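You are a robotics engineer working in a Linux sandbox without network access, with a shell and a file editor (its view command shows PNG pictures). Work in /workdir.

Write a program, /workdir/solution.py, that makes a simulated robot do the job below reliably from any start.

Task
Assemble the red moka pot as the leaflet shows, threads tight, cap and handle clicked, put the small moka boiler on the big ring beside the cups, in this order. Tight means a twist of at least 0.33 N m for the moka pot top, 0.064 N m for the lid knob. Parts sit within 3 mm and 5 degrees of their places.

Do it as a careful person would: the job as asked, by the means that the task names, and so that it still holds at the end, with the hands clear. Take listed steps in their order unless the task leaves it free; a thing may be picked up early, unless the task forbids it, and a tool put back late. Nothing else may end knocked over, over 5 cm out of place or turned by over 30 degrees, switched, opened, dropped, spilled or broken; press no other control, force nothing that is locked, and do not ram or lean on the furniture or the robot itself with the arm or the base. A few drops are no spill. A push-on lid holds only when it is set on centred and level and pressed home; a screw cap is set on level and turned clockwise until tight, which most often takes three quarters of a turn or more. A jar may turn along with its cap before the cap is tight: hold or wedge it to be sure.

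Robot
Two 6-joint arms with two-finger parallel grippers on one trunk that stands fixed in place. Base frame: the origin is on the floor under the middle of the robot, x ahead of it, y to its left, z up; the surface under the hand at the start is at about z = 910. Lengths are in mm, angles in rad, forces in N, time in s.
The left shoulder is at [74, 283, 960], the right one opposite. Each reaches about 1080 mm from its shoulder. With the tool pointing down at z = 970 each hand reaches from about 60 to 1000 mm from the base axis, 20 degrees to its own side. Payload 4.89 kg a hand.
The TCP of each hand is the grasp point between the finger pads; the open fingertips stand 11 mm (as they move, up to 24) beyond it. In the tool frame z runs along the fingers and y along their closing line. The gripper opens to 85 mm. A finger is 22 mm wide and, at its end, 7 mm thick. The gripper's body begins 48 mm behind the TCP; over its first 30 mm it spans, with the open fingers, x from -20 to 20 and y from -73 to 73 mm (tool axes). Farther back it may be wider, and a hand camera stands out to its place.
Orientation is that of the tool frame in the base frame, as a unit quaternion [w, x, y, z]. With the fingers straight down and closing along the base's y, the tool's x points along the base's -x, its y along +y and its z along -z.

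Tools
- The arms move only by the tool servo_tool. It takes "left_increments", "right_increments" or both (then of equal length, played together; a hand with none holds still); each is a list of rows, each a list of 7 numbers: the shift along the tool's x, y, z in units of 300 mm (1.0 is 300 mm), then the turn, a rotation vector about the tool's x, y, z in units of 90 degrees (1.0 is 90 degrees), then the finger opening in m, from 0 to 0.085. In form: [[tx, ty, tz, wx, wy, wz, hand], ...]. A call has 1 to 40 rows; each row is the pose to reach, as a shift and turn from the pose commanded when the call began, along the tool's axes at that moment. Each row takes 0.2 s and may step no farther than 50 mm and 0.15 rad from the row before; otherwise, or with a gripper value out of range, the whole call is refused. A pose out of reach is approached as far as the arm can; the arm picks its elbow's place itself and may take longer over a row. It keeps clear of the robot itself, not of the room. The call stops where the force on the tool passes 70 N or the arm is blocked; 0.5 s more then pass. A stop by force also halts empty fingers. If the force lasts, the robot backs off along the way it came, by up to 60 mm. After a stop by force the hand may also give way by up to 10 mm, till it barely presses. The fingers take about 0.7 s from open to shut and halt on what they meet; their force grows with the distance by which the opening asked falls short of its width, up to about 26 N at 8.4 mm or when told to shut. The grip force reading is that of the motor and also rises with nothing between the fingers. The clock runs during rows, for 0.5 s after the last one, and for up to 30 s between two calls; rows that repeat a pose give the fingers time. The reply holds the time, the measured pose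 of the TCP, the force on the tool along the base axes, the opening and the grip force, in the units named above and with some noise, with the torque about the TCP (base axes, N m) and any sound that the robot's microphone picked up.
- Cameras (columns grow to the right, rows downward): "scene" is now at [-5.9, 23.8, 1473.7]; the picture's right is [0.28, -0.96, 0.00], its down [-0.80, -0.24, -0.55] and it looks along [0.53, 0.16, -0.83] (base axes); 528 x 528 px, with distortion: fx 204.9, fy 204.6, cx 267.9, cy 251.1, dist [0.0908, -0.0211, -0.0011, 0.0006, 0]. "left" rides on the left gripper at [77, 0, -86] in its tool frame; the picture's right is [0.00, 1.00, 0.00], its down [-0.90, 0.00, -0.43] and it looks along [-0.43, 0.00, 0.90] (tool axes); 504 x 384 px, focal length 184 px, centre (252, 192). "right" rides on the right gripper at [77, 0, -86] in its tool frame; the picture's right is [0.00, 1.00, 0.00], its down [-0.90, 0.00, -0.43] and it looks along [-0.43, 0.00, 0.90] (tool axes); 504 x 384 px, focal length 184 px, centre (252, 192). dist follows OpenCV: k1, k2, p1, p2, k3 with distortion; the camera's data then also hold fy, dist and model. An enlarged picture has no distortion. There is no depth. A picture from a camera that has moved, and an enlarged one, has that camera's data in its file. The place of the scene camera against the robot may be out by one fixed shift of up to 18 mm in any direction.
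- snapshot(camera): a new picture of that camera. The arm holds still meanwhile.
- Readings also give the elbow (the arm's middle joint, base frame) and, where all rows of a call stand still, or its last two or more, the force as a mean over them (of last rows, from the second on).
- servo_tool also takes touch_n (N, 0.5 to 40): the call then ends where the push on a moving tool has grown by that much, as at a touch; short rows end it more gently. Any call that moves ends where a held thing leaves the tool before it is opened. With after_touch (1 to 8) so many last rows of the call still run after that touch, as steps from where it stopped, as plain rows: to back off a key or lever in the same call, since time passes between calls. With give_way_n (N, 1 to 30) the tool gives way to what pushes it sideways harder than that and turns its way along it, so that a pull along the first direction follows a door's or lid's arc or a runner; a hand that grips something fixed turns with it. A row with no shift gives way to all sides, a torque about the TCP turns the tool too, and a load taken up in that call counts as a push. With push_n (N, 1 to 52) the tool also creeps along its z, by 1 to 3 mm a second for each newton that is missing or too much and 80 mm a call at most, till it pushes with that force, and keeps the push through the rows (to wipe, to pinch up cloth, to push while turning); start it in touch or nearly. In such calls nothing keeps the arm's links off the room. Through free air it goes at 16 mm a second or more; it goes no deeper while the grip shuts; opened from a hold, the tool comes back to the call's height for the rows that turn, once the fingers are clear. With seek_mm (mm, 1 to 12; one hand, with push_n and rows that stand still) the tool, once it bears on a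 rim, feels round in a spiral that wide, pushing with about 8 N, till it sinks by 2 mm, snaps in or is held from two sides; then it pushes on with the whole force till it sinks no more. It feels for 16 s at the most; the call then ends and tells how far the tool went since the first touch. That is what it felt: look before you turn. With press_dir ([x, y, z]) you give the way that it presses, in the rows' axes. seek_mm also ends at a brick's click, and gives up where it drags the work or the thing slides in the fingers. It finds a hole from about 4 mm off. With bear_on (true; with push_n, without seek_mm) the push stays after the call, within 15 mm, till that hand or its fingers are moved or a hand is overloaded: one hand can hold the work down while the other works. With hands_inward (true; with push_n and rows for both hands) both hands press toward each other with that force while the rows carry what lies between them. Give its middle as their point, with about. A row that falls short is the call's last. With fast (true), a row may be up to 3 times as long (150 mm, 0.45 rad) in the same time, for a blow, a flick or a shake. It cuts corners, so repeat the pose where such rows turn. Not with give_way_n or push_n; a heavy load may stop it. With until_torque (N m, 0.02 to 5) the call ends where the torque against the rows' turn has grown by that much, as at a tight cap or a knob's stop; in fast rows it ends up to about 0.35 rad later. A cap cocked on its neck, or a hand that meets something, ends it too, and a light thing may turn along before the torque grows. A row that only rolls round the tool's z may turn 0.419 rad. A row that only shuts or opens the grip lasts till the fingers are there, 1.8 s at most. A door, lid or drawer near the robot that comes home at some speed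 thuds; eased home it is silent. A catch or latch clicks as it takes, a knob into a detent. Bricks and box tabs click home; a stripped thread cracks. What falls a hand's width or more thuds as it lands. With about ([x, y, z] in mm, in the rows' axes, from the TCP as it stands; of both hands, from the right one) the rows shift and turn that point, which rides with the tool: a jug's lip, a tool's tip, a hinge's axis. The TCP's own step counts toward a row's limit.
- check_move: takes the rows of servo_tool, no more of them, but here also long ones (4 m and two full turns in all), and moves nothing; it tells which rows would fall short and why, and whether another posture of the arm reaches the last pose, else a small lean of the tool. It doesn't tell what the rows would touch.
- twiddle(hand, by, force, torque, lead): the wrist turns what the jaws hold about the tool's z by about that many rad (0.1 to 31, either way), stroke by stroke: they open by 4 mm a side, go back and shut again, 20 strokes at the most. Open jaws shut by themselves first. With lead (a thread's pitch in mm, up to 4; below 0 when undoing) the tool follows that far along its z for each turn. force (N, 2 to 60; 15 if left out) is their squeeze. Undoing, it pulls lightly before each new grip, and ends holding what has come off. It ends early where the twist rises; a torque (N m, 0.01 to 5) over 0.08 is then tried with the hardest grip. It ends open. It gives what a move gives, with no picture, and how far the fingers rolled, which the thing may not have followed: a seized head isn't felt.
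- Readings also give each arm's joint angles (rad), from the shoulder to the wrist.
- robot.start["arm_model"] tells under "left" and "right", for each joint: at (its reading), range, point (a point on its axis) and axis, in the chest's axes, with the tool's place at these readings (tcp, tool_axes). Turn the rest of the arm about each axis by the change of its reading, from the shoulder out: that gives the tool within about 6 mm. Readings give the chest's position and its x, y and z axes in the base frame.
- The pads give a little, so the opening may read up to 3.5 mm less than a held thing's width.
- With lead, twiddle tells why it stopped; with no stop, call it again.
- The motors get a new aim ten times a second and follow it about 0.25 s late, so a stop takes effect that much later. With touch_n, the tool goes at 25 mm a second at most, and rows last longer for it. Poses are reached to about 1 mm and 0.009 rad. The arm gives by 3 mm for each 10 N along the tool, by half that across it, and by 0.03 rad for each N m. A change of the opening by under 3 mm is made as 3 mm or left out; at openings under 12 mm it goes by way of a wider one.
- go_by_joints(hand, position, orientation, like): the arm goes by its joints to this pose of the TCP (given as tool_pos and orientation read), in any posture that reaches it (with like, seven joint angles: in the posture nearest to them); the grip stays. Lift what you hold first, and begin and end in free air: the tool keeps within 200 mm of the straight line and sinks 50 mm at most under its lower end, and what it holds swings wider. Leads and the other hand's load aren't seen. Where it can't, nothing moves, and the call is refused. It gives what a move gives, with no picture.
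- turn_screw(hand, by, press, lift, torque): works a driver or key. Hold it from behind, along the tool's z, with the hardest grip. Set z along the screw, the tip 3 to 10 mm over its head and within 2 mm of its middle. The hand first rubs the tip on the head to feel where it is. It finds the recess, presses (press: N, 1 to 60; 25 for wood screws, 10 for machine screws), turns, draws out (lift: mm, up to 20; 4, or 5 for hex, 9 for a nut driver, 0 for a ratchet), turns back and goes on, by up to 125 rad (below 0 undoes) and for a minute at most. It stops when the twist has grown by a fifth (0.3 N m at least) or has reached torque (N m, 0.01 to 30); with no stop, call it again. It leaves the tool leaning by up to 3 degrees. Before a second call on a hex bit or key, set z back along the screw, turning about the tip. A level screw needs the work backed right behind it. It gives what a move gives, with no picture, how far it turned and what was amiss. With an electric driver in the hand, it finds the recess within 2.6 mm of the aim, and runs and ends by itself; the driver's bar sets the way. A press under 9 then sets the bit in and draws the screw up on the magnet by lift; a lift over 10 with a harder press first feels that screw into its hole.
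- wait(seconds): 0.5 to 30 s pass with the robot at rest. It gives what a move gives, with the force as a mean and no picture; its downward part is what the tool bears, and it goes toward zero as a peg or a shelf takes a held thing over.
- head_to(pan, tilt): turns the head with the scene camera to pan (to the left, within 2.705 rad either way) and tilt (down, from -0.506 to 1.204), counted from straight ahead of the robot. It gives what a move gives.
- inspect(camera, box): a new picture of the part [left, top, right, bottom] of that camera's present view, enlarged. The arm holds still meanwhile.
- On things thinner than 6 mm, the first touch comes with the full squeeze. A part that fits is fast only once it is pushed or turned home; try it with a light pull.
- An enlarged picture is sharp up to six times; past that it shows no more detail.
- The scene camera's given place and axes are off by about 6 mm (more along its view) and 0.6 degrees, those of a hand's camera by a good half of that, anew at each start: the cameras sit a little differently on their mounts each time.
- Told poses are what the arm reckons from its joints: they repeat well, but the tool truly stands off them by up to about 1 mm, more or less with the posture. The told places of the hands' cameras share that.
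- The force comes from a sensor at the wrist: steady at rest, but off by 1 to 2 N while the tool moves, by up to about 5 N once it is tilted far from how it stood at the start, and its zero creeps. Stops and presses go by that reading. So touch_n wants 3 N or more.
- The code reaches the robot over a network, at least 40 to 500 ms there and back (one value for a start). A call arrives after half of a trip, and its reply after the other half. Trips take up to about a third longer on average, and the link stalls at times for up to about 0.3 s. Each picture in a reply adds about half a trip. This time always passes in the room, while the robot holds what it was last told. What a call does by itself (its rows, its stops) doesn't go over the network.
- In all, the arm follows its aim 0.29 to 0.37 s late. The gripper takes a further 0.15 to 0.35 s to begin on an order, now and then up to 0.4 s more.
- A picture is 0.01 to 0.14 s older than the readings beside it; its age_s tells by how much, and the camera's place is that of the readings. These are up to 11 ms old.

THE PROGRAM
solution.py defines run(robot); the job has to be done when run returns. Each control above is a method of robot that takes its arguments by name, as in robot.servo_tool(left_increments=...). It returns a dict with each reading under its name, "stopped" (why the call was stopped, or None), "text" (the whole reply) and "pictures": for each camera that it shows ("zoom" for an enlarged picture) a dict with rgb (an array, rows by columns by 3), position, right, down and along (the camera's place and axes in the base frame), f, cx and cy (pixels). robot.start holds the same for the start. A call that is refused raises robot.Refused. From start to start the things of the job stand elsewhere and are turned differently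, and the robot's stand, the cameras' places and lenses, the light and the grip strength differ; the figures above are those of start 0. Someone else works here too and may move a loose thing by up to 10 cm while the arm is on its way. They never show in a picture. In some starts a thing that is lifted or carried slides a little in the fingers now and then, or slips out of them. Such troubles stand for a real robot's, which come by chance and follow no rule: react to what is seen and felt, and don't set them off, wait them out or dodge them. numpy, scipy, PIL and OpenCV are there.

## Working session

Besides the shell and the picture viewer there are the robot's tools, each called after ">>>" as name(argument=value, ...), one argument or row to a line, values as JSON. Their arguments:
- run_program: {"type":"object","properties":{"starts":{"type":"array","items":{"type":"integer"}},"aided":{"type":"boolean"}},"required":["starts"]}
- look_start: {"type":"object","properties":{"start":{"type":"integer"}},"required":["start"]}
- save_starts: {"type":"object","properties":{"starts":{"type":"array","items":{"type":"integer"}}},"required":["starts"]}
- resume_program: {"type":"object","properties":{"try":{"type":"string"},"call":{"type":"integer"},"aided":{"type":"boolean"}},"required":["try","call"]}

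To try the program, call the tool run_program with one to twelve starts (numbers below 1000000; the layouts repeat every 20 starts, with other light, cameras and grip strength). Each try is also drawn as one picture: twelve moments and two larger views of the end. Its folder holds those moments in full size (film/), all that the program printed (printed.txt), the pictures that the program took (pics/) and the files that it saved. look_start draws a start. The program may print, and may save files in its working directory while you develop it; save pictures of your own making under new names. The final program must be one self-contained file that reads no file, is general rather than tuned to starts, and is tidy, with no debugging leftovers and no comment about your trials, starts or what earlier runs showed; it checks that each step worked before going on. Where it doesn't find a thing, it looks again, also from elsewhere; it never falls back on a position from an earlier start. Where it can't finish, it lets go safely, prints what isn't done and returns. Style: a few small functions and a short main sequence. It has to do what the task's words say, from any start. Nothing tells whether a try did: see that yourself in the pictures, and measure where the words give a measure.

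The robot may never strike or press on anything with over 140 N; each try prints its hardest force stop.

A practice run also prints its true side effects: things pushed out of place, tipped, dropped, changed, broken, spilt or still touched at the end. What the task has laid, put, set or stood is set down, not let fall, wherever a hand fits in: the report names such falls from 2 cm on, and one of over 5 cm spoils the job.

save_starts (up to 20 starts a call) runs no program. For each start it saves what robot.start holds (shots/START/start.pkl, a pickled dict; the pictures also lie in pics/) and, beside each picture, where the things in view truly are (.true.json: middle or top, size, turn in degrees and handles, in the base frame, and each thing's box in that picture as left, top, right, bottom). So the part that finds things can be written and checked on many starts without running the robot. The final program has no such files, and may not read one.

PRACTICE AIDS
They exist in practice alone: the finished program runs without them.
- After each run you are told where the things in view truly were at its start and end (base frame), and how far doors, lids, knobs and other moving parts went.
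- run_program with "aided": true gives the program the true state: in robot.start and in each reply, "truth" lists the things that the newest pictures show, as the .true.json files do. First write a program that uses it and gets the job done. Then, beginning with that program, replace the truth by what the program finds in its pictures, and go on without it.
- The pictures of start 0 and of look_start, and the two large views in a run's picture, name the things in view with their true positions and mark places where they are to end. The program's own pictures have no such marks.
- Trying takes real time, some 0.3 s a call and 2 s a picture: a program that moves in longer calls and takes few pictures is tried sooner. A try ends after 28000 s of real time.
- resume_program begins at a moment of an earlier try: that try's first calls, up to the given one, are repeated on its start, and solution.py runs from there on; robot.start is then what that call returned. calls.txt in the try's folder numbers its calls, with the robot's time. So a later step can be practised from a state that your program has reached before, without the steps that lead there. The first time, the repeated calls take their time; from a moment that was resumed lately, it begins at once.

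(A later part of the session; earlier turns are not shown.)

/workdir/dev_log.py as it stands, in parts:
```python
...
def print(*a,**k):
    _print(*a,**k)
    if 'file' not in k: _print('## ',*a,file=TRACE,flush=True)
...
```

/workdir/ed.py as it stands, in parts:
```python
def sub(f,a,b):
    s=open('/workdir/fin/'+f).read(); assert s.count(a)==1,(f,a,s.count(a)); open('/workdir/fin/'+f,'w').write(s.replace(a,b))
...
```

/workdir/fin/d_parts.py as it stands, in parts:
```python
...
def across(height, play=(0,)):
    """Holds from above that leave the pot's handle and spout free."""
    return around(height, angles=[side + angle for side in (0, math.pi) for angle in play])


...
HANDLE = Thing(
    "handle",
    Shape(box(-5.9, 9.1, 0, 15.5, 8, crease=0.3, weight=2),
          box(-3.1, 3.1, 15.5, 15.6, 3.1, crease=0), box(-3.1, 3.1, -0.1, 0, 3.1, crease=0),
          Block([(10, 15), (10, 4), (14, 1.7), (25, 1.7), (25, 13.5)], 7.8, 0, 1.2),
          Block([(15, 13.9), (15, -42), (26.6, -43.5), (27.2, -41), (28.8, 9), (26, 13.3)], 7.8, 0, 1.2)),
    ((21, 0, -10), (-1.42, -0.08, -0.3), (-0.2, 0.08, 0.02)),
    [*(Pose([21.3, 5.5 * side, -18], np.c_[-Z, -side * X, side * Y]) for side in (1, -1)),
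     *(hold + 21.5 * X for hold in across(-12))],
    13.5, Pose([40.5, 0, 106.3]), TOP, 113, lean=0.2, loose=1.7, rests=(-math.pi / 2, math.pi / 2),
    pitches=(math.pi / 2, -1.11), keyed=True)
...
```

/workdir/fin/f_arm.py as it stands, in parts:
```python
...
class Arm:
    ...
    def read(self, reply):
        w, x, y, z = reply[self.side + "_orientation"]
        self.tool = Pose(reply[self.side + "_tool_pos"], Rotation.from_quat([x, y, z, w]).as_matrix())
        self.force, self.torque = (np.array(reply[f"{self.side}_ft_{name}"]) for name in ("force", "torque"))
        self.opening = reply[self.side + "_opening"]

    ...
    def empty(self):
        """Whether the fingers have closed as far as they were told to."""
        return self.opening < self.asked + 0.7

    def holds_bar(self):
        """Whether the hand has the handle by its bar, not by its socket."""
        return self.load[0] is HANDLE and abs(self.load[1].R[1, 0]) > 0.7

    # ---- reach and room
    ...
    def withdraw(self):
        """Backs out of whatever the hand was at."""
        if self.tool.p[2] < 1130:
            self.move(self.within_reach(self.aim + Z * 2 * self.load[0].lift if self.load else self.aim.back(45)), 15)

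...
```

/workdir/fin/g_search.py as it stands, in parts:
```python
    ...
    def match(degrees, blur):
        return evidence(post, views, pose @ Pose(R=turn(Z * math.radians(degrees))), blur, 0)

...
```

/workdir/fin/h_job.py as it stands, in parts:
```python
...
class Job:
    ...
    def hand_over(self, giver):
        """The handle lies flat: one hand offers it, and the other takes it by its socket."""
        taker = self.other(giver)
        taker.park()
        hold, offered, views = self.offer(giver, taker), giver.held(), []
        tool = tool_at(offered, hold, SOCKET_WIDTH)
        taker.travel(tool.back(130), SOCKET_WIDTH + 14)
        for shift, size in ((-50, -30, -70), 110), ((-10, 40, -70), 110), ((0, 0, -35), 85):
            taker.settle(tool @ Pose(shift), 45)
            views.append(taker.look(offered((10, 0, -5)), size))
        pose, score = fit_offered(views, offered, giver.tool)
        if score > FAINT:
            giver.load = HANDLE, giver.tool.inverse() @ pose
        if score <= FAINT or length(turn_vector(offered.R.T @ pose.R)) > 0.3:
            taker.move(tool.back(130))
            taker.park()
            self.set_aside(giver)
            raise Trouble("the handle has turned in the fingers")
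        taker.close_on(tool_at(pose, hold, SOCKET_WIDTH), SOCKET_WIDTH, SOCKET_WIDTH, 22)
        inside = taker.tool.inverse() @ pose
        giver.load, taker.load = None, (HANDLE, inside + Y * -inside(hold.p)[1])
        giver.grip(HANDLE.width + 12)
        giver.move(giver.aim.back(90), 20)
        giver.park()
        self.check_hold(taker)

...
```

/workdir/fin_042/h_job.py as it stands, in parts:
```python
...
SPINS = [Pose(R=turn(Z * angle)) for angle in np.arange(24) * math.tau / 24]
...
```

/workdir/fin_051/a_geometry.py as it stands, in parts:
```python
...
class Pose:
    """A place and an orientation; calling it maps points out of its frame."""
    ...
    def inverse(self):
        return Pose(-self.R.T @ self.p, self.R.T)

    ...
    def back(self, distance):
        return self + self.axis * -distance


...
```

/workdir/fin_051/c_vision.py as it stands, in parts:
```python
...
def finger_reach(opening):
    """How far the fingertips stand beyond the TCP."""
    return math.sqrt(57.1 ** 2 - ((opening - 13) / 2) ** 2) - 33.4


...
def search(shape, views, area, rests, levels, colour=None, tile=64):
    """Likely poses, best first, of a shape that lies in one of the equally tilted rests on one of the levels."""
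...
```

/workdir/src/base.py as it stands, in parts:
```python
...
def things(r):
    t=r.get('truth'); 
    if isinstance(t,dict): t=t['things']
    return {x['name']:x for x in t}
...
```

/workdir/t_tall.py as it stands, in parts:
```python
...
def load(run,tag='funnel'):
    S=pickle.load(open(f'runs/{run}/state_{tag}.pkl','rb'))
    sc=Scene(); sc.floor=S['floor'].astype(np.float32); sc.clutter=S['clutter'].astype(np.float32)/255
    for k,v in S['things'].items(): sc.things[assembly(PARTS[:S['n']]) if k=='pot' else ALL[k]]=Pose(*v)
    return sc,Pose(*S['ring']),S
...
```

```bash
cd /workdir && cat rs.sh mk2.sh dev_x1.py tr.sh; ls runs | tail -15; python3 - <<'E'
import re,glob
from collections import defaultdict
D=defaultdict(list)
for f in sorted(glob.glob('runs/05[0-2]*/trace.txt')+glob.glob('runs/04[5-9]*/trace.txt')):
    last=None
    for l in open(f):
        m=re.search(r' g ([\d.]+) ([\d.-]+) J6',l)
        if m: last=(float(m[1]),float(m[2]))
        m=re.match(r'  # release (.*) foot',l)
        if m and last: D[m[1]].append(last)
import numpy as np
for k,v in D.items():
    v=np.array(v); print(k,len(v),v.min(0),v.max(0))
E
```

```text
#!/bin/bash
# rs.sh RUN TAG [extra dev files]: builds a solution that goes on from that state
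R=$1; T=$2; shift 2
python3 - <<P
import pickle,zlib,base64
b=open('runs/$R/state_$T.pkl','rb').read(); print('resume $R call',pickle.loads(b)['call'])
open('dev_state.py','w').write('import zlib,base64\nSTATE=pickle.loads(zlib.decompress(base64.b64decode(%r)))\n'%base64.b64encode(zlib.compress(b)))
P
./mk2.sh dev_log.py dev_state.py "$@"
#!/bin/bash
cat fin/[a-y]_*.py "$@" > solution.py; python3 -c "exec(open('solution.py').read())"

def HOOK(job):
    for a in job.arms: a.aim=a.tool; a.asked=a.opening
#!/bin/bash
# tr.sh RUN FROM TO : a part of the trace
awk -v a="$2" -v b="$3" '$0~a{f=1} f&&$0~b&&!($0~a){exit} f' runs/$1/trace.txt | sed 's/stopped in row/STOP/; s/the force on the tool changed by as much as was asked.*//; s/the commanded pose.*//; s/stops so far: [0-9]*, the hardest at [0-9]* N//' | cut -c1-${W:-190}
049_start125
050_start119
051_start125
052_start140
052_start141
052_start142
052_start143
052_start144
052_start145
052_start152
052_start153
052_start154
052_start155
052_start157
052_start159
funnel 37 [48.5 20. ] [54.5 37.5]
sieve 36 [41.9 22.3] [42.9 40.6]
coffee pad 37 [36.   1.8] [37.  12.6]
gasket 38 [10.5 19.4] [11.7 36.5]
filter disc 36 [51.9 24. ] [52.9 42.3]
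top 178 [65.1 19.3] [72.9 44.2]
cap 39 [19.  22.1] [19.6 36.4]
handle 35 [15.8 26.6] [16.1 44. ]
lid 35 [66.5 23.4] [68.1 43.6]
knob 177 [23.4 23.5] [24.2 44.2]
pot 41 [66.3 26.7] [67.3 43.7]
lid with its knob 2 [23.5 30. ] [23.5 31.2]
```

```bash
cd /workdir && python3 - <<'E'
from ed import *
sub('f_arm.py' if False else 'fin/f_arm.py' ,'''        """Whether the fingers have closed as far as they were told to."""
        return self.opening < self.asked + 0.7
''','''        """Whether the fingers have closed farther than their load would let them."""
        return self.opening < self.asked + 0.3 * self.load[0].squeeze
''') if 'fin/' not in open('ed.py').read() else sub('f_arm.py','''        """Whether the fingers have closed as far as they were told to."""
        return self.opening < self.asked + 0.7
''','''        """Whether the fingers have closed farther than their load would let them."""
        return self.opening < self.asked + 0.3 * self.load[0].squeeze
''')
E
cat ed.py; grep -n "def empty" -A3 fin/f_arm.py; grep -n "^38[0-9] \|^39[0-2] " runs/052_start153/trace.txt | cut -c1-200; sed -n 378,392p runs/052_start153/calls.txt | cut -c1-150; cat runs/052_start153/printed.txt | head -30
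```

```text
def sub(f,a,b):
    s=open('/workdir/fin/'+f).read(); assert s.count(a)==1,(f,a,s.count(a)); open('/workdir/fin/'+f,'w').write(s.replace(a,b))
def between(f,a,b,new):
    s=open('/workdir/fin/'+f).read(); assert s.count(a)==1,(f,a,s.count(a)); i=s.index(a); j=s.index(b,i)
    open('/workdir/fin/'+f,'w').write(s[:i]+new+s[j:])
55:    def empty(self):
56-        """Whether the fingers have closed farther than their load would let them."""
57-        return self.opening < self.asked + 0.3 * self.load[0].squeeze
58-
531:380 575.6 r 7 touch_n=4 [535.5, -72.5, 951.7] F [1.1, -0.2, 0.8] T [0.03, 0.15, 0.03] g 25.2 0.1 J6 0.36 
532:381 577.3 r 5 touch_n=4 [535.7, -73.3, 943.4] F [1.5, 0.4, 0.6] T [-0.07, 0.22, 0.02] g 25.2 0.1 J6 0.358 
533:382 578.8 r 1  [535.7, -73.3, 943.5] F [1.8, 0.5, 1.2] T [-0.07, 0.25, 0.02] g 13.1 25.0 J6 0.358 
534:383 580.3 r 4  [535.8, -73.3, 958.4] F [1.2, 0.3, -0.4] T [-0.05, 0.16, -0.01] g 13.1 25.1 J6 0.358 
536:384 581.6 r 2  [535.4, -73.2, 980.1] F [1.2, 0.5, 0.1] T [-0.06, 0.16, 0.01] g 13.1 25.2 J6 0.356 
537:385 584.3 r 16  [591.6, -47.5, 1039.3] F [2.2, 1.0, 0.9] T [-0.15, 0.23, 0.18] g 4.3 0.0 J6 -1.068 stopped in row 11 (right hand): the held thing left the tool; the commanded pose is now the measu
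540:386 586.0 r 5  [587.5, -75.8, 1073.9] F [3.0, 0.9, 0.6] T [-0.12, 0.31, 0.27] g 4.3 0.0 J6 -1.129 
543:387 589.1 r 12  [654.8, 20.8, 1149.9] F [1.0, -0.2, 0.3] T [0.01, 0.12, 0.02] g 4.3 0.1 J6 0.457 
544:388 inspect right 96
545:389 590.9 r 4  [555.6, 20.8, 1150.1] F [1.5, -0.1, 0.4] T [0.02, 0.22, 0.02] g 4.3 0.1 J6 0.524 
546:390 inspect right 97
547:391 592.6 r 4  [555.5, -77.6, 1150.0] F [1.2, 0.4, 0.3] T [-0.07, 0.17, 0.02] g 4.3 0.0 J6 0.38 
548:392 inspect right 98
378 572.2 s inspect
379 573.5 s servo_tool
380 575.6 s servo_tool
381 577.3 s servo_tool
382 578.8 s servo_tool
383 580.3 s servo_tool
384 581.6 s servo_tool
385 584.3 s servo_tool
386 586.0 s servo_tool
387 589.1 s servo_tool
388 589.3 s inspect
389 590.9 s servo_tool
390 591.0 s inspect
391 592.6 s servo_tool
392 592.7 s inspect
slip handle [ 577.  -18. 1038.] REAL
Trouble: the thing has slipped out of the fingers
Trouble: the handle is not to be seen
Trouble: the handle is not where it was seen
Trouble: the handle is not to be seen
Trouble: the handle is not where it was seen
Trouble: the handle is not where it was seen
abort too many surveys
real 2067 cpu 327
```

```bash
cd /workdir && cat > dev_x2.py <<'E'

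def HOOK(job):
    for a in job.arms: a.aim=a.tool; a.asked=a.opening
    job.things.pop(HANDLE); job.scene.last_seen[HANDLE]=np.array([577.,-18,1038]); job.right.withdraw()
E
./rs.sh 052_start153 handle dev_x2.py
```

```text
resume 052_start153 call 367
```

>>> resume_program(
  try="052_start153",
  call=385,
  aided=true,
)

```text
start 153: the program ran to its end; ended at 1416 s after 429 calls; force stops 0; side effects: none; picture: runs/053_start153/film.png
truly, at the start (base frame, mm): small moka boiler middle [614.0, 118.0, 939.0], turned -31.0 degrees; moka pot funnel middle [693.0, 560.0, 936.0], turned 6.0 degrees; sieve insert middle [551.0, 249.0, 924.0], turned 154.0 degrees; coffee pad middle [633.0, 213.0, 916.0], turned -62.0 degrees; rubber gasket middle [543.0, 439.0, 929.0], turned -90.0 degrees; filter disc middle [542.0, 339.0, 928.0], turned -90.0 degrees; moka pot lid middle [488.0, -139.0, 928.0], turned 107.0 degrees; moka pot top middle [698.0, 5.0, 957.0], turned 81.0 degrees; splash cap middle [525.0, 113.0, 918.0], turned -109.0 degrees; moka pot handle middle [540.0, -62.0, 926.0], turned -88.0 degrees; lid knob middle [529.0, 155.0, 920.0], turned 87.0 degrees; big ring beside the cups top [895.0, -145.0, 912.0], turned -90.0 degrees; short beech board middle [593.0, -74.0, 914.0], turned -88.0 degrees; long beech board middle [587.0, 389.0, 924.0], turned -90.0 degrees; oven mode dial middle [475.0, -180.0, 802.0], turned to 0.0 degrees (shut 0.0, open 270.0); moka pot leaflet middle [598.0, -460.0, 1043.0], turned -98.0 degrees
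truly, at the end (base frame, mm): small moka boiler middle [892.0, -146.0, 941.0], turned -64.0 degrees; moka pot funnel middle [894.0, -144.0, 946.0], turned -58.0 degrees; sieve insert middle [894.0, -144.0, 960.0], turned 135.0 degrees; coffee pad middle [893.0, -143.0, 961.0], turned -24.0 degrees; rubber gasket middle [894.0, -144.0, 972.0], turned -126.0 degrees; filter disc middle [894.0, -144.0, 974.0], turned -81.0 degrees; moka pot lid middle [894.0, -145.0, 1045.0], turned 35.0 degrees; moka pot top middle [890.0, -145.0, 999.0], turned 180.0 degrees; splash cap middle [895.0, -145.0, 1022.0], turned 25.0 degrees; moka pot handle middle [842.0, -144.0, 1004.0], turned 179.0 degrees; lid knob middle [894.0, -145.0, 1058.0], turned -59.0 degrees; big ring beside the cups top [895.0, -145.0, 912.0], turned -90.0 degrees; moka pot leaflet middle [598.0, -460.0, 1043.0], turned -98.0 degrees
truly, parts that move: oven mode dial turns from 0 (shut) to 270 (open) degrees: 0 at the start, 0 to 0 on the way, 0 at the end; swing-top jar lid turns from 0 (shut) to 192 (open) degrees: 192 at the start, 192 to 192 on the way, 192 at the end; espresso maker lid turns from 0 (shut) to 108 (open) degrees: -0 at the start, -0 to -0 on the way, -0 at the end; top cutlery unit drawer slides from 0 (shut) to 475 (open) mm: 0 at the start, 0 to 0 on the way, 0 at the end; pantry cupboard drawer slides from 0 (shut) to 475 (open) mm: 0 at the start, 0 to 0 on the way, 0 at the end; oven temperature dial turns from 0 (shut) to 260 (open) degrees: 0 at the start, 0 to 0 on the way, 0 at the end
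Trouble: the handle has to be taken anew
Trouble: the handle has to be taken anew
slip handle [ 627. -117.  963.] REAL
Trouble: the thing has slipped out of the fingers
Trouble: the fingers do not close on the thing as they should
Trouble: the handle is not where it was seen
The moka pot is assembled and stands on the ring.
real 2074 cpu 175
```

```bash
cd /workdir; W=210 ./tr.sh 053_start153 "install handle" "install lid" | grep -v -e genexpr -e inspect | grep -v "^[0-9]* [0-9.]* [lr] [0-9]*  " | head -150
```

```text
  # > install handle real 705 cpu 1
  # > look_for handle real 705 cpu 1
  # > see_on_counter handle   real 716 cpu 1
  # candidates handle [(array([606., -37., 945.]), 88), (array([612., -30., 924.]), 63), (array([458.,  12., 916.]), 69), (array([624., -49., 921.]), 85), (array([739.,  14., 924.]), 60)] true [599.0, -48.0] fo
  # see_on_counter handle 0.65 at [606.5 -37.3 945.2] d [ 0.2 -0.1 -0.1] rot [ 0.4  0.4 -0.1] tilt 88.4 yaw 47 true [599.0, -48.0] foot 905.5 tilt 89 yaw 53.0
  # > measure_seat handle left real 743 cpu 14
  # fit_anyhow pot 0.47 at [617.  118.5 909.5] d [-0.2 -0.1  0.3] rot [-0.  0. -0.] tilt 0.1 yaw 179 true [615.0, 118.0] foot 910.0 tilt 0 yaw -65.0
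  # fit_anyhow pot 0.46 at [617.  118.5 909.5] d [0. 0. 0.] rot [ 0. -0.  0.] tilt 0.1 yaw 179 true [615.0, 118.0] foot 910.0 tilt 0 yaw -65.0
  # measure_seat top 0.51 at [617.1 118.7 956.5] d [0.  0.2 0. ] rot [ 0. -0. -0.] tilt 0.0 yaw 179 true [613.0, 119.0] foot 956.5 tilt 0 yaw 180.0
  # > take handle  right  real 763 cpu 16
  # fit_anyhow handle 0.56 at [606.1 -37.5 945.4] d [-0.4 -0.2  0.2] rot [-0.2  0.7  0.1] tilt 88.9 yaw 69 true [599.0, -48.0] foot 905.5 tilt 89 yaw 53.0
  # locate handle 0.55 at [606.2 -37.3 945.5] d [0.1 0.2 0.2] rot [ 0.7 -0.7  0.1] tilt 87.9 yaw 59 true [599.0, -48.0] foot 905.5 tilt 89 yaw 53.0
394 642.9 r 7 touch_n=4 [602.5, -43.7, 952.8] F [0.6, -0.2, 0.7] T [0.02, 0.07, 0.03] g 25.2 0.0 J6 -0.501 
395 644.6 r 5 touch_n=4 [601.0, -44.0, 944.9] F [0.8, -0.4, 0.5] T [0.08, 0.1, 0.02] g 25.2 0.0 J6 -0.501 
  # check_hold handle 0.69 at [606.6 -37.1 958.9] d [-0.5 -0.1  0.8] rot [ 0.7 -0.6  0.3] tilt 87.3 yaw 42 true [599.0, -48.0] foot 919.5 tilt 89 yaw 65.0
  # check_hold handle 0.69 at [606.6 -37.1 958.9] d [-0.5 -0.1  0.8] rot [ 0.7 -0.6  0.3] tilt 87.3 yaw 42 true [599.0, -48.0] foot 919.5 tilt 89 yaw 65.0
  # > put_in right handle  real 796 cpu 17
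  # > set_down right  real 796 cpu 17
  # check_hold handle 0.61 at [ 627.8 -117.3  965.5] d [-0.9 -0.4  0.8] rot [-0.9  0.8 -0.4] tilt 83.6 yaw -72 true [616.0, -126.0] foot 928.5 tilt 84 yaw -73.0
  # check_hold handle 0.61 at [ 627.8 -117.3  965.5] d [-0.9 -0.4  0.8] rot [-0.9  0.8 -0.4] tilt 83.6 yaw -72 true [616.0, -126.0] foot 928.5 tilt 84 yaw -73.0
403 656.4 r 23 touch_n=4 [617.0, -117.5, 945.0] F [-1.1, -0.9, -0.1] T [0.01, -0.1, 0.19] g 16.0 32.3 J6 0.613 STOP 10 (right hand): 
  # release handle foot [ 626.7 -117.   945.5] tilt 83.1
##  Trouble: the handle has to be taken anew
  # > install handle real 821 cpu 17
  # > look_for handle real 821 cpu 17
  # > see_on_counter handle   real 833 cpu 17
  # candidates handle [(array([ 632., -141.,  946.]), 88), (array([741.,  -1., 923.]), 77), (array([ 607., -144.,  921.]), 68), (array([ 638., -162.,  935.]), 87), (array([ 741., -136.,  923.]), 63)] true [620.
  # see_on_counter handle 0.60 at [ 632.6 -140.9  945.4] d [ 0.2 -0.2 -0.4] rot [ 0.2  0.5 -0.5] tilt 88.5 yaw 21 true [620.0, -142.0] foot 905.5 tilt 89 yaw 7.0
  # > measure_seat handle left real 861 cpu 29
  # fit_anyhow pot 0.48 at [617.3 118.8 909.5] d [ 0.2  0.3 -0. ] rot [ 0.  -0.1  0. ] tilt 0.1 yaw 179 true [615.0, 118.0] foot 910.0 tilt 0 yaw -65.0
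  # fit_anyhow pot 0.48 at [617.3 118.8 909.5] d [ 0. -0. -0.] rot [-0.  -0.   0.1] tilt 0.1 yaw 179 true [615.0, 118.0] foot 910.0 tilt 0 yaw -65.0
  # measure_seat top 0.52 at [617.1 118.9 956.5] d [-0.2  0.1  0. ] rot [-0.  0.  0.] tilt 0.0 yaw 179 true [613.0, 119.0] foot 956.5 tilt 0 yaw 180.0
  # > take handle  right  real 877 cpu 31
  # fit_anyhow handle 0.57 at [ 632.7 -140.7  945.4] d [0.1 0.1 0. ] rot [-0.1  0.1  0.1] tilt 88.6 yaw 20 true [620.0, -142.0] foot 905.5 tilt 89 yaw 7.0
  # locate handle 0.59 at [ 632.6 -140.7  945.5] d [-0.1  0.1  0.1] rot [-0.3 -0.2 -0.2] tilt 88.4 yaw 6 true [620.0, -142.0] foot 905.5 tilt 89 yaw 7.0
436 722.4 r 7 touch_n=4 [620.3, -142.4, 952.7] F [1.0, 0.5, 0.8] T [-0.06, 0.12, 0.04] g 25.9 0.0 J6 0.12 
437 723.9 r 4 touch_n=4 [620.5, -142.2, 945.0] F [1.2, -0.2, 0.7] T [0.04, 0.17, 0.03] g 25.9 0.1 J6 0.12 
  # check_hold handle 0.65 at [ 634.6 -141.2  958.4] d [-1.4 -0.7  1.4] rot [ 0.6 -0.5  0.5] tilt 87.9 yaw -9 true [620.0, -143.0] foot 919.5 tilt 89 yaw 6.0
  # check_hold handle 0.65 at [ 634.6 -141.2  958.4] d [-1.4 -0.7  1.4] rot [ 0.6 -0.5  0.5] tilt 87.9 yaw -9 true [620.0, -143.0] foot 919.5 tilt 89 yaw 6.0
  # > put_in right handle  real 904 cpu 32
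  # > set_down right  real 904 cpu 32
  # check_hold handle 0.59 at [ 627.6 -117.7  961.6] d [-0.2  0.4  1.1] rot [-0.4 -0.8 -0. ] tilt 89.2 yaw -89 true [613.0, -123.0] foot 926.5 tilt 91 yaw -91.0
  # check_hold handle 0.59 at [ 627.6 -117.7  961.6] d [-0.3  0.4  1.1] rot [-0.4 -0.8 -0. ] tilt 89.2 yaw -89 true [613.0, -123.0] foot 926.5 tilt 91 yaw -91.0
445 735.2 r 23 touch_n=4 [613.4, -114.6, 943.9] F [-1.2, -1.1, -0.1] T [0.04, -0.13, 0.19] g 16.0 33.2 J6 0.707 STOP 10 (right hand): 
  # release handle foot [ 627.3 -116.8  942.3] tilt 89.7
##  Trouble: the handle has to be taken anew
  # > install handle real 924 cpu 32
  # > look_for handle real 924 cpu 32
  # > see_on_counter handle   real 935 cpu 33
  # candidates handle [(array([ 624., -139.,  946.]), 88), (array([743.,   3., 917.]), 77), (array([ 633., -139.,  925.]), 57), (array([ 640., -140.,  946.]), 91), (array([ 632., -147.,  945.]), 87)] true [612.
  # see_on_counter handle 0.55 at [ 624.8 -139.2  945.2] d [ 0.4 -0.4 -1.3] rot [ 0.4  0.8 -0.2] tilt 88.6 yaw -7 true [612.0, -138.0] foot 905.5 tilt 89 yaw -3.0
  # > measure_seat handle left real 980 cpu 53
  # fit_anyhow pot 0.46 at [617.4 118.8 909.5] d [0.1 0.  0. ] rot [ 0. -0.  0.] tilt 0.1 yaw 179 true [615.0, 118.0] foot 910.0 tilt 0 yaw -65.0
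  # fit_anyhow pot 0.46 at [617.1 118.8 909.5] d [-0.3 -0.1 -0. ] rot [-0.   0.1 -0. ] tilt 0.0 yaw 179 true [615.0, 118.0] foot 910.0 tilt 0 yaw -65.0
  # measure_seat top 0.50 at [617.1 118.9 956.5] d [-0.   0.1  0. ] rot [-0.  0.  0.] tilt 0.0 yaw 179 true [613.0, 119.0] foot 956.5 tilt 0 yaw 180.0
  # > take handle  right  real 998 cpu 54
  # fit_anyhow handle 0.61 at [ 624.9 -139.6  945.5] d [ 0.  -0.3  0.3] rot [-0.  -0.1 -0.1] tilt 88.6 yaw -8 true [612.0, -138.0] foot 905.5 tilt 89 yaw -3.0
  # locate handle 0.50 at [ 624.8 -139.5  945.4] d [-0.   0.  -0.1] rot [-0.1  0.1 -0. ] tilt 88.6 yaw -11 true [612.0, -138.0] foot 905.5 tilt 89 yaw -3.0
477 812.9 r 7 touch_n=4 [612.0, -138.9, 952.6] F [1.4, 0.6, 0.9] T [-0.08, 0.19, 0.01] g 23.9 0.0 J6 0.304 
478 814.4 r 4 touch_n=4 [613.1, -138.8, 945.3] F [1.0, 0.5, 0.4] T [-0.07, 0.12, 0.02] g 23.9 0.1 J6 0.304 
  # check_hold handle 0.57 at [ 625.9 -140.   958.5] d [-1.5 -0.6  1.5] rot [ 0.8 -1.   0.2] tilt 87.7 yaw -26 true [611.0, -139.0] foot 919.5 tilt 89 yaw -13.0
  # check_hold handle 0.57 at [ 625.9 -140.   958.5] d [-1.5 -0.6  1.5] rot [ 0.8 -1.   0.3] tilt 87.7 yaw -26 true [611.0, -139.0] foot 919.5 tilt 89 yaw -13.0
  # > put_in right handle  real 1031 cpu 55
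  # > set_down right  real 1031 cpu 55
##  slip handle [ 627. -117.  963.] REAL
##  Trouble: the thing has slipped out of the fingers
  # > install handle real 1039 cpu 56
  # > look_for handle real 1039 cpu 56
  # > see_on_counter handle   real 1051 cpu 56
  # candidates handle [(array([ 632., -130.,  925.]), 90), (array([ 626., -148.,  914.]), 78), (array([741.,  -1., 923.]), 77), (array([ 742., -100.,  920.]), 69), (array([ 764., -175.,  922.]), 104)] true [615
  # see_on_counter handle 0.62 at [ 631.6 -130.1  925.1] d [-0.1 -0.1 -0. ] rot [ 0.8 -1.   0.2] tilt 89.7 yaw -114 true [615.0, -134.0] foot 896.5 tilt 90 yaw -114.0
  # > measure_seat handle left real 1077 cpu 67
  # fit_anyhow pot 0.47 at [617.2 118.5 909.5] d [ 0.1 -0.2 -0. ] rot [-0. -0.  0.] tilt 0.1 yaw 179 true [615.0, 118.0] foot 910.0 tilt 0 yaw -65.0
  # fit_anyhow pot 0.47 at [617.2 118.6 909.5] d [0. 0. 0.] rot [ 0. -0.  0.] tilt 0.1 yaw 179 true [615.0, 118.0] foot 910.0 tilt 0 yaw -65.0
  # measure_seat top 0.51 at [617.1 118.7 956.5] d [-0.2  0.1  0. ] rot [ 0.  -0.  -0.1] tilt 0.0 yaw 179 true [613.0, 119.0] foot 956.5 tilt 0 yaw 180.0
  # > take handle  right  real 1097 cpu 70
  # fit_anyhow handle 0.55 at [ 631.3 -130.   925.5] d [-0.3  0.   0.4] rot [-1.3  0.2  0.1] tilt 89.4 yaw -114 true [615.0, -134.0] foot 896.5 tilt 90 yaw -114.0
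  # locate handle 0.51 at [ 631.3 -130.   925.6] d [0.  0.  0.1] rot [ 0.  -0.1  0.1] tilt 89.3 yaw -114 true [615.0, -134.0] foot 896.5 tilt 90 yaw -114.0
515 884.8 r 7 touch_n=4 [605.8, -141.5, 951.8] F [1.0, 0.1, 0.8] T [-0.02, 0.13, 0.01] g 25.6 0.1 J6 0.67 
516 886.5 r 5 touch_n=4 [606.3, -142.3, 943.8] F [1.4, 0.5, 0.6] T [-0.07, 0.19, 0.01] g 25.6 0.1 J6 0.668 
##  Trouble: the fingers do not close on the thing as they should
  # > install handle real 1128 cpu 71
  # > measure_seat handle left real 1128 cpu 71
  # fit_anyhow pot 0.47 at [617.3 118.7 909.4] d [ 0.1  0.1 -0.1] rot [ 0.  -0.1  0. ] tilt 0.1 yaw 179 true [615.0, 118.0] foot 910.0 tilt 0 yaw -65.0
  # fit_anyhow pot 0.47 at [617.  118.6 909.3] d [-0.3 -0.1 -0. ] rot [-0.   0.1 -0.1] tilt 0.1 yaw 179 true [615.0, 118.0] foot 910.0 tilt 0 yaw -65.0
  # measure_seat top 0.52 at [617.  118.8 956.3] d [-0.   0.2  0. ] rot [-0. -0.  0.] tilt 0.0 yaw 179 true [613.0, 119.0] foot 956.5 tilt 0 yaw 180.0
  # > take handle  right  real 1147 cpu 73
  # fit_anyhow handle 0.00 at [ 632.2 -131.   925.8] d [ 0.9 -1.   0.2] rot [-0.2 -0.4 -5.2] tilt 88.9 yaw -119 true [602.0, -55.0] foot 896.5 tilt 90 yaw -125.0
  # fit_anyhow handle 0.06 at [ 630.6 -139.   937.9] d [-0.7 -9.  12.3] rot [ 6.3  6.3 22.8] tilt 96.7 yaw -91 true [602.0, -55.0] foot 896.5 tilt 90 yaw -125.0
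  # locate handle 0.17 at [650.5 -59.4 923.8] d [-4.  -0.1  3.8] rot [10.4  2.6  3.5] tilt 77.0 yaw 145 true [602.0, -55.0] foot 896.5 tilt 90 yaw -125.0
##  Trouble: the handle is not where it was seen
  # > install handle real 1173 cpu 75
  # > look_for handle real 1173 cpu 75
  # > see_on_counter handle   real 1185 cpu 75
  # candidates handle [(array([619., -54., 925.]), 90), (array([ 742., -142.,  924.]), 72), (array([612., -71., 912.]), 70), (array([ 744., -194.,  915.]), 64), (array([ 809., -205.,  910.]), 81)] true [602.0, 
  # see_on_counter handle 0.64 at [618.7 -54.2 925.1] d [ 0.1 -0.1  0.1] rot [ 0.2 -0.4 -0.2] tilt 90.0 yaw -124 true [602.0, -55.0] foot 896.5 tilt 90 yaw -125.0
  # > measure_seat handle left real 1221 cpu 96
  # fit_anyhow pot 0.49 at [617.3 118.6 909.5] d [0.3 0.  0.1] rot [ 0.  -0.1  0. ] tilt 0.2 yaw 179 true [615.0, 118.0] foot 910.0 tilt 0 yaw -65.0
  # fit_anyhow pot 0.49 at [617.2 118.6 909.4] d [-0.1 -0.  -0. ] rot [-0.  0.  0.] tilt 0.1 yaw 179 true [615.0, 118.0] foot 910.0 tilt 0 yaw -65.0
  # measure_seat top 0.52 at [617.  118.7 956.4] d [-0.2  0.1  0. ] rot [ 0.  -0.  -0.1] tilt 0.0 yaw 179 true [613.0, 119.0] foot 956.5 tilt 0 yaw 180.0
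  # > take handle  right  real 1239 cpu 98
  # fit_anyhow handle 0.57 at [618.7 -54.2 925.8] d [-0.  -0.   0.6] rot [-1.2 -0.   0.2] tilt 89.3 yaw -124 true [602.0, -55.0] foot 896.5 tilt 90 yaw -125.0
  # locate handle 0.53 at [618.7 -54.2 925.8] d [0.  0.1 0. ] rot [ 0.1 -0.   0. ] tilt 89.3 yaw -124 true [602.0, -55.0] foot 896.5 tilt 90 yaw -125.0
561 990.0 r 7 touch_n=4 [591.6, -60.8, 952.1] F [1.3, 0.5, 1.6] T [-0.07, 0.17, 0.02] g 25.6 0.0 J6 0.981 
562 991.7 r 5 touch_n=4 [591.7, -61.5, 943.3] F [1.6, 0.3, 0.8] T [-0.05, 0.22, 0.01] g 25.6 0.0 J6 0.979 
  # > hand_over right real 1274 cpu 99
579 1020.1 l 3 touch_n=4 [588.3, 6.8, 1073.4] F [0.7, -0.3, -0.8] T [0.01, 0.14, -0.1] g 30.1 0.0 J6 -2.868 
580 1021.6 l 4 touch_n=4 [588.4, 1.7, 1067.5] F [0.4, -0.1, -0.6] T [-0.01, 0.1, -0.08] g 30.1 0.0 J6 -2.855 
  # check_hold handle 0.52 at [ 582.7  -16.7 1049.6] d [ 0.3  0.  -1.1] rot [ 0.1 -1.9  0.1] tilt 45.5 yaw -1 true [592.0, -27.0] foot 1009.5 tilt 46 yaw 0.0
  # check_hold handle 0.52 at [ 582.9  -16.6 1049.7] d [ 0.4  0.  -1.3] rot [ 0.1 -2.1  0.1] tilt 45.5 yaw -1 true [592.0, -27.0] foot 1009.5 tilt 46 yaw 0.0
  # > put_in left handle  real 1338 cpu 101
  # check_hold handle 0.49 at [ 578.   119.3 1051.4] d [-1.4 -0.1  1.2] rot [-0.2  0.5 -0.2] tilt 0.4 yaw 179 true [566.0, 120.0] foot 1008.5 tilt 1 yaw 179.0
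  # check_hold handle 0.50 at [ 578.1  119.3 1051.2] d [-1.5 -0.1  1.4] rot [-0.2  0.6 -0.2] tilt 0.5 yaw 179 true [566.0, 120.0] foot 1008.5 tilt 1 yaw 179.0
590 1042.0 l 4 touch_n=4 [566.5, 119.5, 1058.6] F [0.5, 0.2, -0.1] T [0.0, 0.07, -0.01] g 16.0 32.4 J6 0.29 
591 1042.9 l 1 touch_n=4 [566.5, 119.5, 1058.7] F [0.5, 0.0, 0.0] T [0.03, 0.08, -0.02] g 16.0 33.2 J6 0.29 
593 1045.5 l 10 touch_n=4 [569.9, 119.5, 1054.8] F [-0.2, -0.3, -0.1] T [0.07, -0.02, -0.02] g 16.0 33.1 J6 0.288 STOP 4 (left hand): 
596 1049.2 l 10 touch_n=4 [570.6, 120.0, 1055.9] F [0.1, -0.3, -0.3] T [0.07, 0.04, -0.03] g 16.0 32.8 J6 0.284 STOP 4 (left hand): 
599 1054.0 l 10 touch_n=4 [568.6, 119.2, 1043.4] F [0.6, -0.3, 0.5] T [0.11, -0.03, -0.03] g 16.0 32.7 J6 0.286 STOP 10 (left hand): 
  # release handle foot [ 575.5  118.9 1016.4] tilt 0.4
  # > see_on_pot handle real 1384 cpu 101
  # fit_on_pot handle 0.39 at [ 575.2  118.8 1016.4] d [-1.5 -0.4 -0.2] rot [-0.5  0.1 -1. ] tilt 0.5 yaw 178 true [564.0, 119.0] foot 973.5 tilt 0 yaw 179.0
  # > click left handle real 1391 cpu 101
609 1066.6 l 7 touch_n=4 [568.4, 118.7, 1057.0] F [0.0, -0.1, 0.8] T [0.04, 0.01, 0.0] g 0.0 26.8 J6 0.307 STOP 5 (left hand): 
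610 1068.1 l 4 push_n=16 [568.2, 118.9, 1056.6] F [-2.1, -0.7, 14.9] T [0.03, -0.07, -0.01] g 0.0 22.8 J6 0.305 
611 1069.6 l 4 push_n=22 [567.9, 118.7, 1055.3] F [-2.3, -0.7, 21.3] T [0.07, 0.07, 0.01] g 0.0 23.4 J6 0.305 heard: snap
  # > see_on_pot handle real 1415 cpu 101
  # fit_on_pot handle 0.39 at [ 575.3  118.8 1016.2] d [-1.4 -0.3 -0.4] rot [-0.1 -0.3 -0.3] tilt 0.3 yaw 179 true [564.0, 119.0] foot 972.5 tilt 0 yaw 179.0
```

```bash
cd /workdir && python3 - <<'E'
import pickle,numpy as np
np.set_printoptions(precision=2,suppress=True)
L=pickle.load(open('runs/053_start153/log.pkl','rb'))
for e in L:
    if e['kind'] in('check_hold','see_on_counter') and e['name']=='handle':
        h=e['views'][-1]['hand']
        print(e['kind'],e['call'],e['p'],'x',e['R'][:,0],'y',e['R'][:,1],'tool z',h[1][:,2],h[0], [v['n'] for v in e['views']])
E
W=210 ./tr.sh 053_start153 "^396 " "^408 " | grep -v -e genexpr; ls runs/053_start153/pics | head -30
```

```text
see_on_counter 380 [606.54 -37.28 945.22] x [ 0.02  0.02 -1.  ] y [-0.8  0.6 -0. ] tool z [-0.  0. -1.] [ 653.8   29.2 1029.6] [4, 5]
check_hold 398 [606.64 -37.12 958.86] x [ 0.04  0.03 -1.  ] y [-0.8   0.6  -0.01] tool z [-0.08 -0.11 -0.99] [601.2 -44.1 959.2] [11]
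check_hold 398 [606.65 -37.11 958.85] x [ 0.04  0.03 -1.  ] y [-0.8   0.6  -0.01] tool z [-0.08 -0.11 -0.99] [601.2 -44.1 959.2] [11]
check_hold 401 [ 627.82 -117.27  965.48] x [ 0.23 -0.69 -0.69] y [-0.07  0.7  -0.71] tool z [ 0.06 -0.71 -0.7 ] [ 618.1 -117.8  965.1] [12]
check_hold 401 [ 627.83 -117.27  965.48] x [ 0.23 -0.69 -0.69] y [-0.07  0.7  -0.71] tool z [ 0.06 -0.71 -0.7 ] [ 618.1 -117.8  965.1] [12]
see_on_counter 421 [ 632.64 -140.89  945.4 ] x [ 0.02  0.01 -1.  ] y [-0.13  0.99  0.01] tool z [ 0.  0. -1.] [ 623.5  -70.3 1017.5] [17, 18]
check_hold 440 [ 634.64 -141.23  958.42] x [ 0.04 -0.01 -1.  ] y [-0.12  0.99 -0.01] tool z [ 0.03 -0.   -1.  ] [ 620.9 -142.1  959.4] [24]
check_hold 440 [ 634.64 -141.23  958.41] x [ 0.04 -0.01 -1.  ] y [-0.12  0.99 -0.01] tool z [ 0.03 -0.   -1.  ] [ 620.9 -142.1  959.4] [24]
check_hold 443 [ 627.64 -117.67  961.56] x [ 0.02 -0.71 -0.7 ] y [ 0.    0.7  -0.71] tool z [-0.   -0.72 -0.7 ] [ 613.7 -115.6  963.1] [25]
check_hold 443 [ 627.65 -117.67  961.55] x [ 0.02 -0.71 -0.7 ] y [ 0.    0.7  -0.71] tool z [-0.   -0.72 -0.7 ] [ 613.7 -115.6  963.1] [25]
see_on_counter 463 [ 624.81 -139.22  945.15] x [ 0.02 -0.   -1.  ] y [ 0.05  1.   -0.  ] tool z [-0.  0. -1.] [ 721.2  -61.4 1028.6] [30, 31]
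check_hold 481 [ 625.91 -139.97  958.54] x [ 0.04 -0.02 -1.  ] y [ 0.05  1.   -0.02] tool z [ 0.03 -0.   -1.  ] [ 612.7 -138.8  959.9] [37]
check_hold 481 [ 625.92 -139.97  958.53] x [ 0.04 -0.02 -1.  ] y [ 0.05  1.   -0.02] tool z [ 0.03 -0.   -1.  ] [ 612.7 -138.8  959.9] [37]
see_on_counter 499 [ 631.6  -130.08  925.13] x [-0.4  -0.91 -0.01] y [ 0.01  0.01 -1.  ] tool z [ 0. -0. -1.] [ 673.4  -47.8 1011.1] [42, 43]
see_on_counter 546 [618.7  -54.2  925.15] x [-0.56 -0.83 -0.01] y [ 0.01  0.01 -1.  ] tool z [ 0. -0. -1.] [ 659.5   40.5 1033.9] [58, 59]
check_hold 586 [ 582.72  -16.68 1049.59] x [ 1.   -0.02 -0.01] y [ 0.01  0.7  -0.71] tool z [ 0.   -0.71 -0.7 ] [ 588.4    1.7 1067.6] [68]
check_hold 586 [ 582.85  -16.56 1049.72] x [ 1.   -0.02 -0.01] y [ 0.    0.7  -0.71] tool z [ 0.   -0.71 -0.7 ] [ 588.4    1.7 1067.6] [68]
check_hold 588 [ 578.04  119.28 1051.38] x [-1.    0.01  0.01] y [-0.01 -1.   -0.  ] tool z [-0.03  0.   -1.  ] [ 571.5  119.4 1078.5] [69]
check_hold 588 [ 578.14  119.28 1051.24] x [-1.    0.01  0.01] y [-0.01 -1.   -0.  ] tool z [-0.03  0.   -1.  ] [ 571.5  119.4 1078.5] [69]
396 646.1 r 1  [601.0, -44.0, 945.0] F [0.6, -0.1, 0.8] T [0.03, 0.06, 0.02] g 16.0 32.6 J6 -0.501 
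397 647.6 r 4  [601.2, -44.1, 959.2] F [0.7, 0.2, -0.5] T [-0.04, 0.08, -0.01] g 16.0 33.0 J6 -0.501 
398 inspect right 11
  # check_hold handle 0.69 at [606.6 -37.1 958.9] d [-0.5 -0.1  0.8] rot [ 0.7 -0.6  0.3] tilt 87.3 yaw 42 true [599.0, -48.0] foot 919.5 tilt 89 yaw 65.0
  # check_hold handle 0.69 at [606.6 -37.1 958.9] d [-0.5 -0.1  0.8] rot [ 0.7 -0.6  0.3] tilt 87.3 yaw 42 true [599.0, -48.0] foot 919.5 tilt 89 yaw 65.0
  # > put_in right handle  real 796 cpu 17
  # > set_down right  real 796 cpu 17
399 649.4 r 2  [601.0, -44.0, 982.9] F [0.9, -0.2, -0.4] T [0.02, 0.13, -0.01] g 16.0 32.8 J6 -0.501 
400 652.3 r 11  [618.1, -117.8, 965.1] F [-1.2, -0.7, -0.9] T [-0.01, -0.11, 0.17] g 16.0 32.8 J6 0.595 
401 inspect right 12
  # check_hold handle 0.61 at [ 627.8 -117.3  965.5] d [-0.9 -0.4  0.8] rot [-0.9  0.8 -0.4] tilt 83.6 yaw -72 true [616.0, -126.0] foot 928.5 tilt 84 yaw -73.0
  # check_hold handle 0.61 at [ 627.8 -117.3  965.5] d [-0.9 -0.4  0.8] rot [-0.9  0.8 -0.4] tilt 83.6 yaw -72 true [616.0, -126.0] foot 928.5 tilt 84 yaw -73.0
402 653.7 r 2  [616.8, -118.1, 960.9] F [-1.2, -0.7, -0.4] T [0.05, -0.1, 0.17] g 16.0 32.8 J6 0.611 
403 656.4 r 23 touch_n=4 [617.0, -117.5, 945.0] F [-1.1, -0.9, -0.1] T [0.01, -0.1, 0.19] g 16.0 32.3 J6 0.613 STOP 10 (right hand): 
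  # release handle foot [ 626.7 -117.   945.5] tilt 83.1
404 657.7 r 1  [617.0, -117.5, 945.7] F [-0.7, -1.9, 1.9] T [0.05, -0.07, 0.13] g 22.9 0.0 J6 0.614 
405 659.4 r 5  [614.1, -84.1, 976.2] F [-1.2, -0.9, -1.0] T [-0.05, -0.11, 0.16] g 23.2 0.0 J6 0.665 
##  Trouble: the handle has to be taken anew
406 661.1 r 5  [610.2, -51.7, 1007.8] F [-1.4, -1.0, -0.9] T [0.0, -0.15, 0.17] g 23.2 0.2 J6 0.71 
  # > install handle real 821 cpu 17
  # > look_for handle real 821 cpu 17
407 662.2 r 2  [610.2, -51.6, 1018.2] F [-0.7, -1.1, -0.8] T [0.02, -0.05, 0.09] g 23.2 0.1 J6 0.71 
431_zoom.json
431_zoom.png
433_zoom.json
433_zoom.png
435_zoom.json
435_zoom.png
437_zoom.json
437_zoom.png
439_zoom.json
439_zoom.png
442_zoom.json
442_zoom.png
445_zoom.json
445_zoom.png
447_zoom.json
447_zoom.png
450_zoom.json
450_zoom.png
452_zoom.json
452_zoom.png
455_zoom.json
455_zoom.png
461_zoom.json
461_zoom.png
464_zoom.json
464_zoom.png
472_zoom.json
472_zoom.png
474_zoom.json
474_zoom.png
```

```bash
cd /workdir && python3 - <<'E'
from ed import *
sub('d_parts.py','''    [*(Pose([21.3, 5.5 * side, -18], np.c_[-Z, -side * X, side * Y]) for side in (1, -1)),
     *(hold + 21.5 * X for hold in across(-12))],
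''','''    [Pose([21.3, 0, -18], spin.R @ np.c_[-Z, -X, Y]).back(-5.5) for spin in SPINS[::6]],
''')
sub('f_arm.py','''        return self.load[0] is HANDLE and abs(self.load[1].R[1, 0]) > 0.7
''','''        return self.load[0] is HANDLE and self.load[1].inverse()(Z * finger_reach(self.opening))[2] < -7
''')
sub('h_job.py','''        """The handle lies flat: one hand offers it, and the other takes it by its socket."""''','''        """The handle is picked up by its bar: that hand offers it, and the other takes it by its socket."""''')
E
grep -n "def finger_reach" -A5 fin/*.py; ./rs.sh 052_start153 handle dev_x2.py
```

```text
fin/c_vision.py:5:def finger_reach(opening):
fin/c_vision.py-6-    """How far the fingertips stand beyond the TCP."""
fin/c_vision.py-7-    return math.sqrt(57.1 ** 2 - ((opening - 13) / 2) ** 2) - 33.4
fin/c_vision.py-8-
fin/c_vision.py-9-
fin/c_vision.py-10-def smooth(image, sigma):
resume 052_start153 call 367
```

>>> resume_program(
  try="052_start153",
  call=385,
  aided=true,
)

```text
start 153: the program ran to its end; ended at 1136 s after 286 calls; force stops 0; side effects: none; picture: runs/054_start153/film.png
truly, at the start (base frame, mm): small moka boiler middle [614.0, 118.0, 939.0], turned -31.0 degrees; moka pot funnel middle [693.0, 560.0, 936.0], turned 6.0 degrees; sieve insert middle [551.0, 249.0, 924.0], turned 154.0 degrees; coffee pad middle [633.0, 213.0, 916.0], turned -62.0 degrees; rubber gasket middle [543.0, 439.0, 929.0], turned -90.0 degrees; filter disc middle [542.0, 339.0, 928.0], turned -90.0 degrees; moka pot lid middle [488.0, -139.0, 928.0], turned 107.0 degrees; moka pot top middle [698.0, 5.0, 957.0], turned 81.0 degrees; splash cap middle [525.0, 113.0, 918.0], turned -109.0 degrees;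 moka pot handle middle [540.0, -62.0, 926.0], turned -88.0 degrees; lid knob middle [529.0, 155.0, 920.0], turned 87.0 degrees; big ring beside the cups top [895.0, -145.0, 912.0], turned -90.0 degrees; short beech board middle [593.0, -74.0, 914.0], turned -88.0 degrees; long beech board middle [587.0, 389.0, 924.0], turned -90.0 degrees; oven mode dial middle [475.0, -180.0, 802.0], turned to 0.0 degrees (shut 0.0, open 270.0); moka pot leaflet middle [598.0, -460.0, 1043.0], turned -98.0 degrees
truly, at the end (base frame, mm): small moka boiler middle [892.0, -146.0, 941.0], turned -80.0 degrees; moka pot lid middle [895.0, -145.0, 1045.0], turned -94.0 degrees; moka pot top middle [890.0, -144.0, 999.0], turned 165.0 degrees; splash cap middle [895.0, -145.0, 1022.0], turned 10.0 degrees; moka pot handle middle [844.0, -131.0, 1004.0], turned 164.0 degrees; lid knob middle [895.0, -145.0, 1058.0], turned 172.0 degrees; big ring beside the cups top [895.0, -145.0, 912.0], turned -90.0 degrees; moka pot leaflet middle [598.0, -460.0, 1043.0], turned -98.0 degrees
truly, parts that move: oven mode dial turns from 0 (shut) to 270 (open) degrees: 0 at the start, 0 to 0 on the way, 0 at the end; top cutlery unit drawer slides from 0 (shut) to 475 (open) mm: 0 at the start, 0 to 0 on the way, 0 at the end; second cutlery unit drawer slides from 0 (shut) to 475 (open) mm: 0 at the start, 0 to 0 on the way, 0 at the end; oven temperature dial turns from 0 (shut) to 260 (open) degrees: 0 at the start, 0 to 0 on the way, 0 at the end; espresso maker lid turns from 0 (shut) to 108 (open) degrees: -0 at the start, -0 to -0 on the way, -0 at the end; swing-top jar lid turns from 0 (shut) to 192 (open) degrees: 192 at the start, 192 to 192 on the way, 192 at the end; timer dial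 turns from 0 (shut) to 300 (open) degrees: 0 at the start, 0 to 0 on the way, 0 at the end; rear left ring knob turns from 0 (shut) to 285 (open) degrees: 0 at the start, 0 to 0 on the way, 0 at the end
Trouble: the load has touched something on the way
The moka pot is assembled and stands on the ring.
real 917 cpu 123
```

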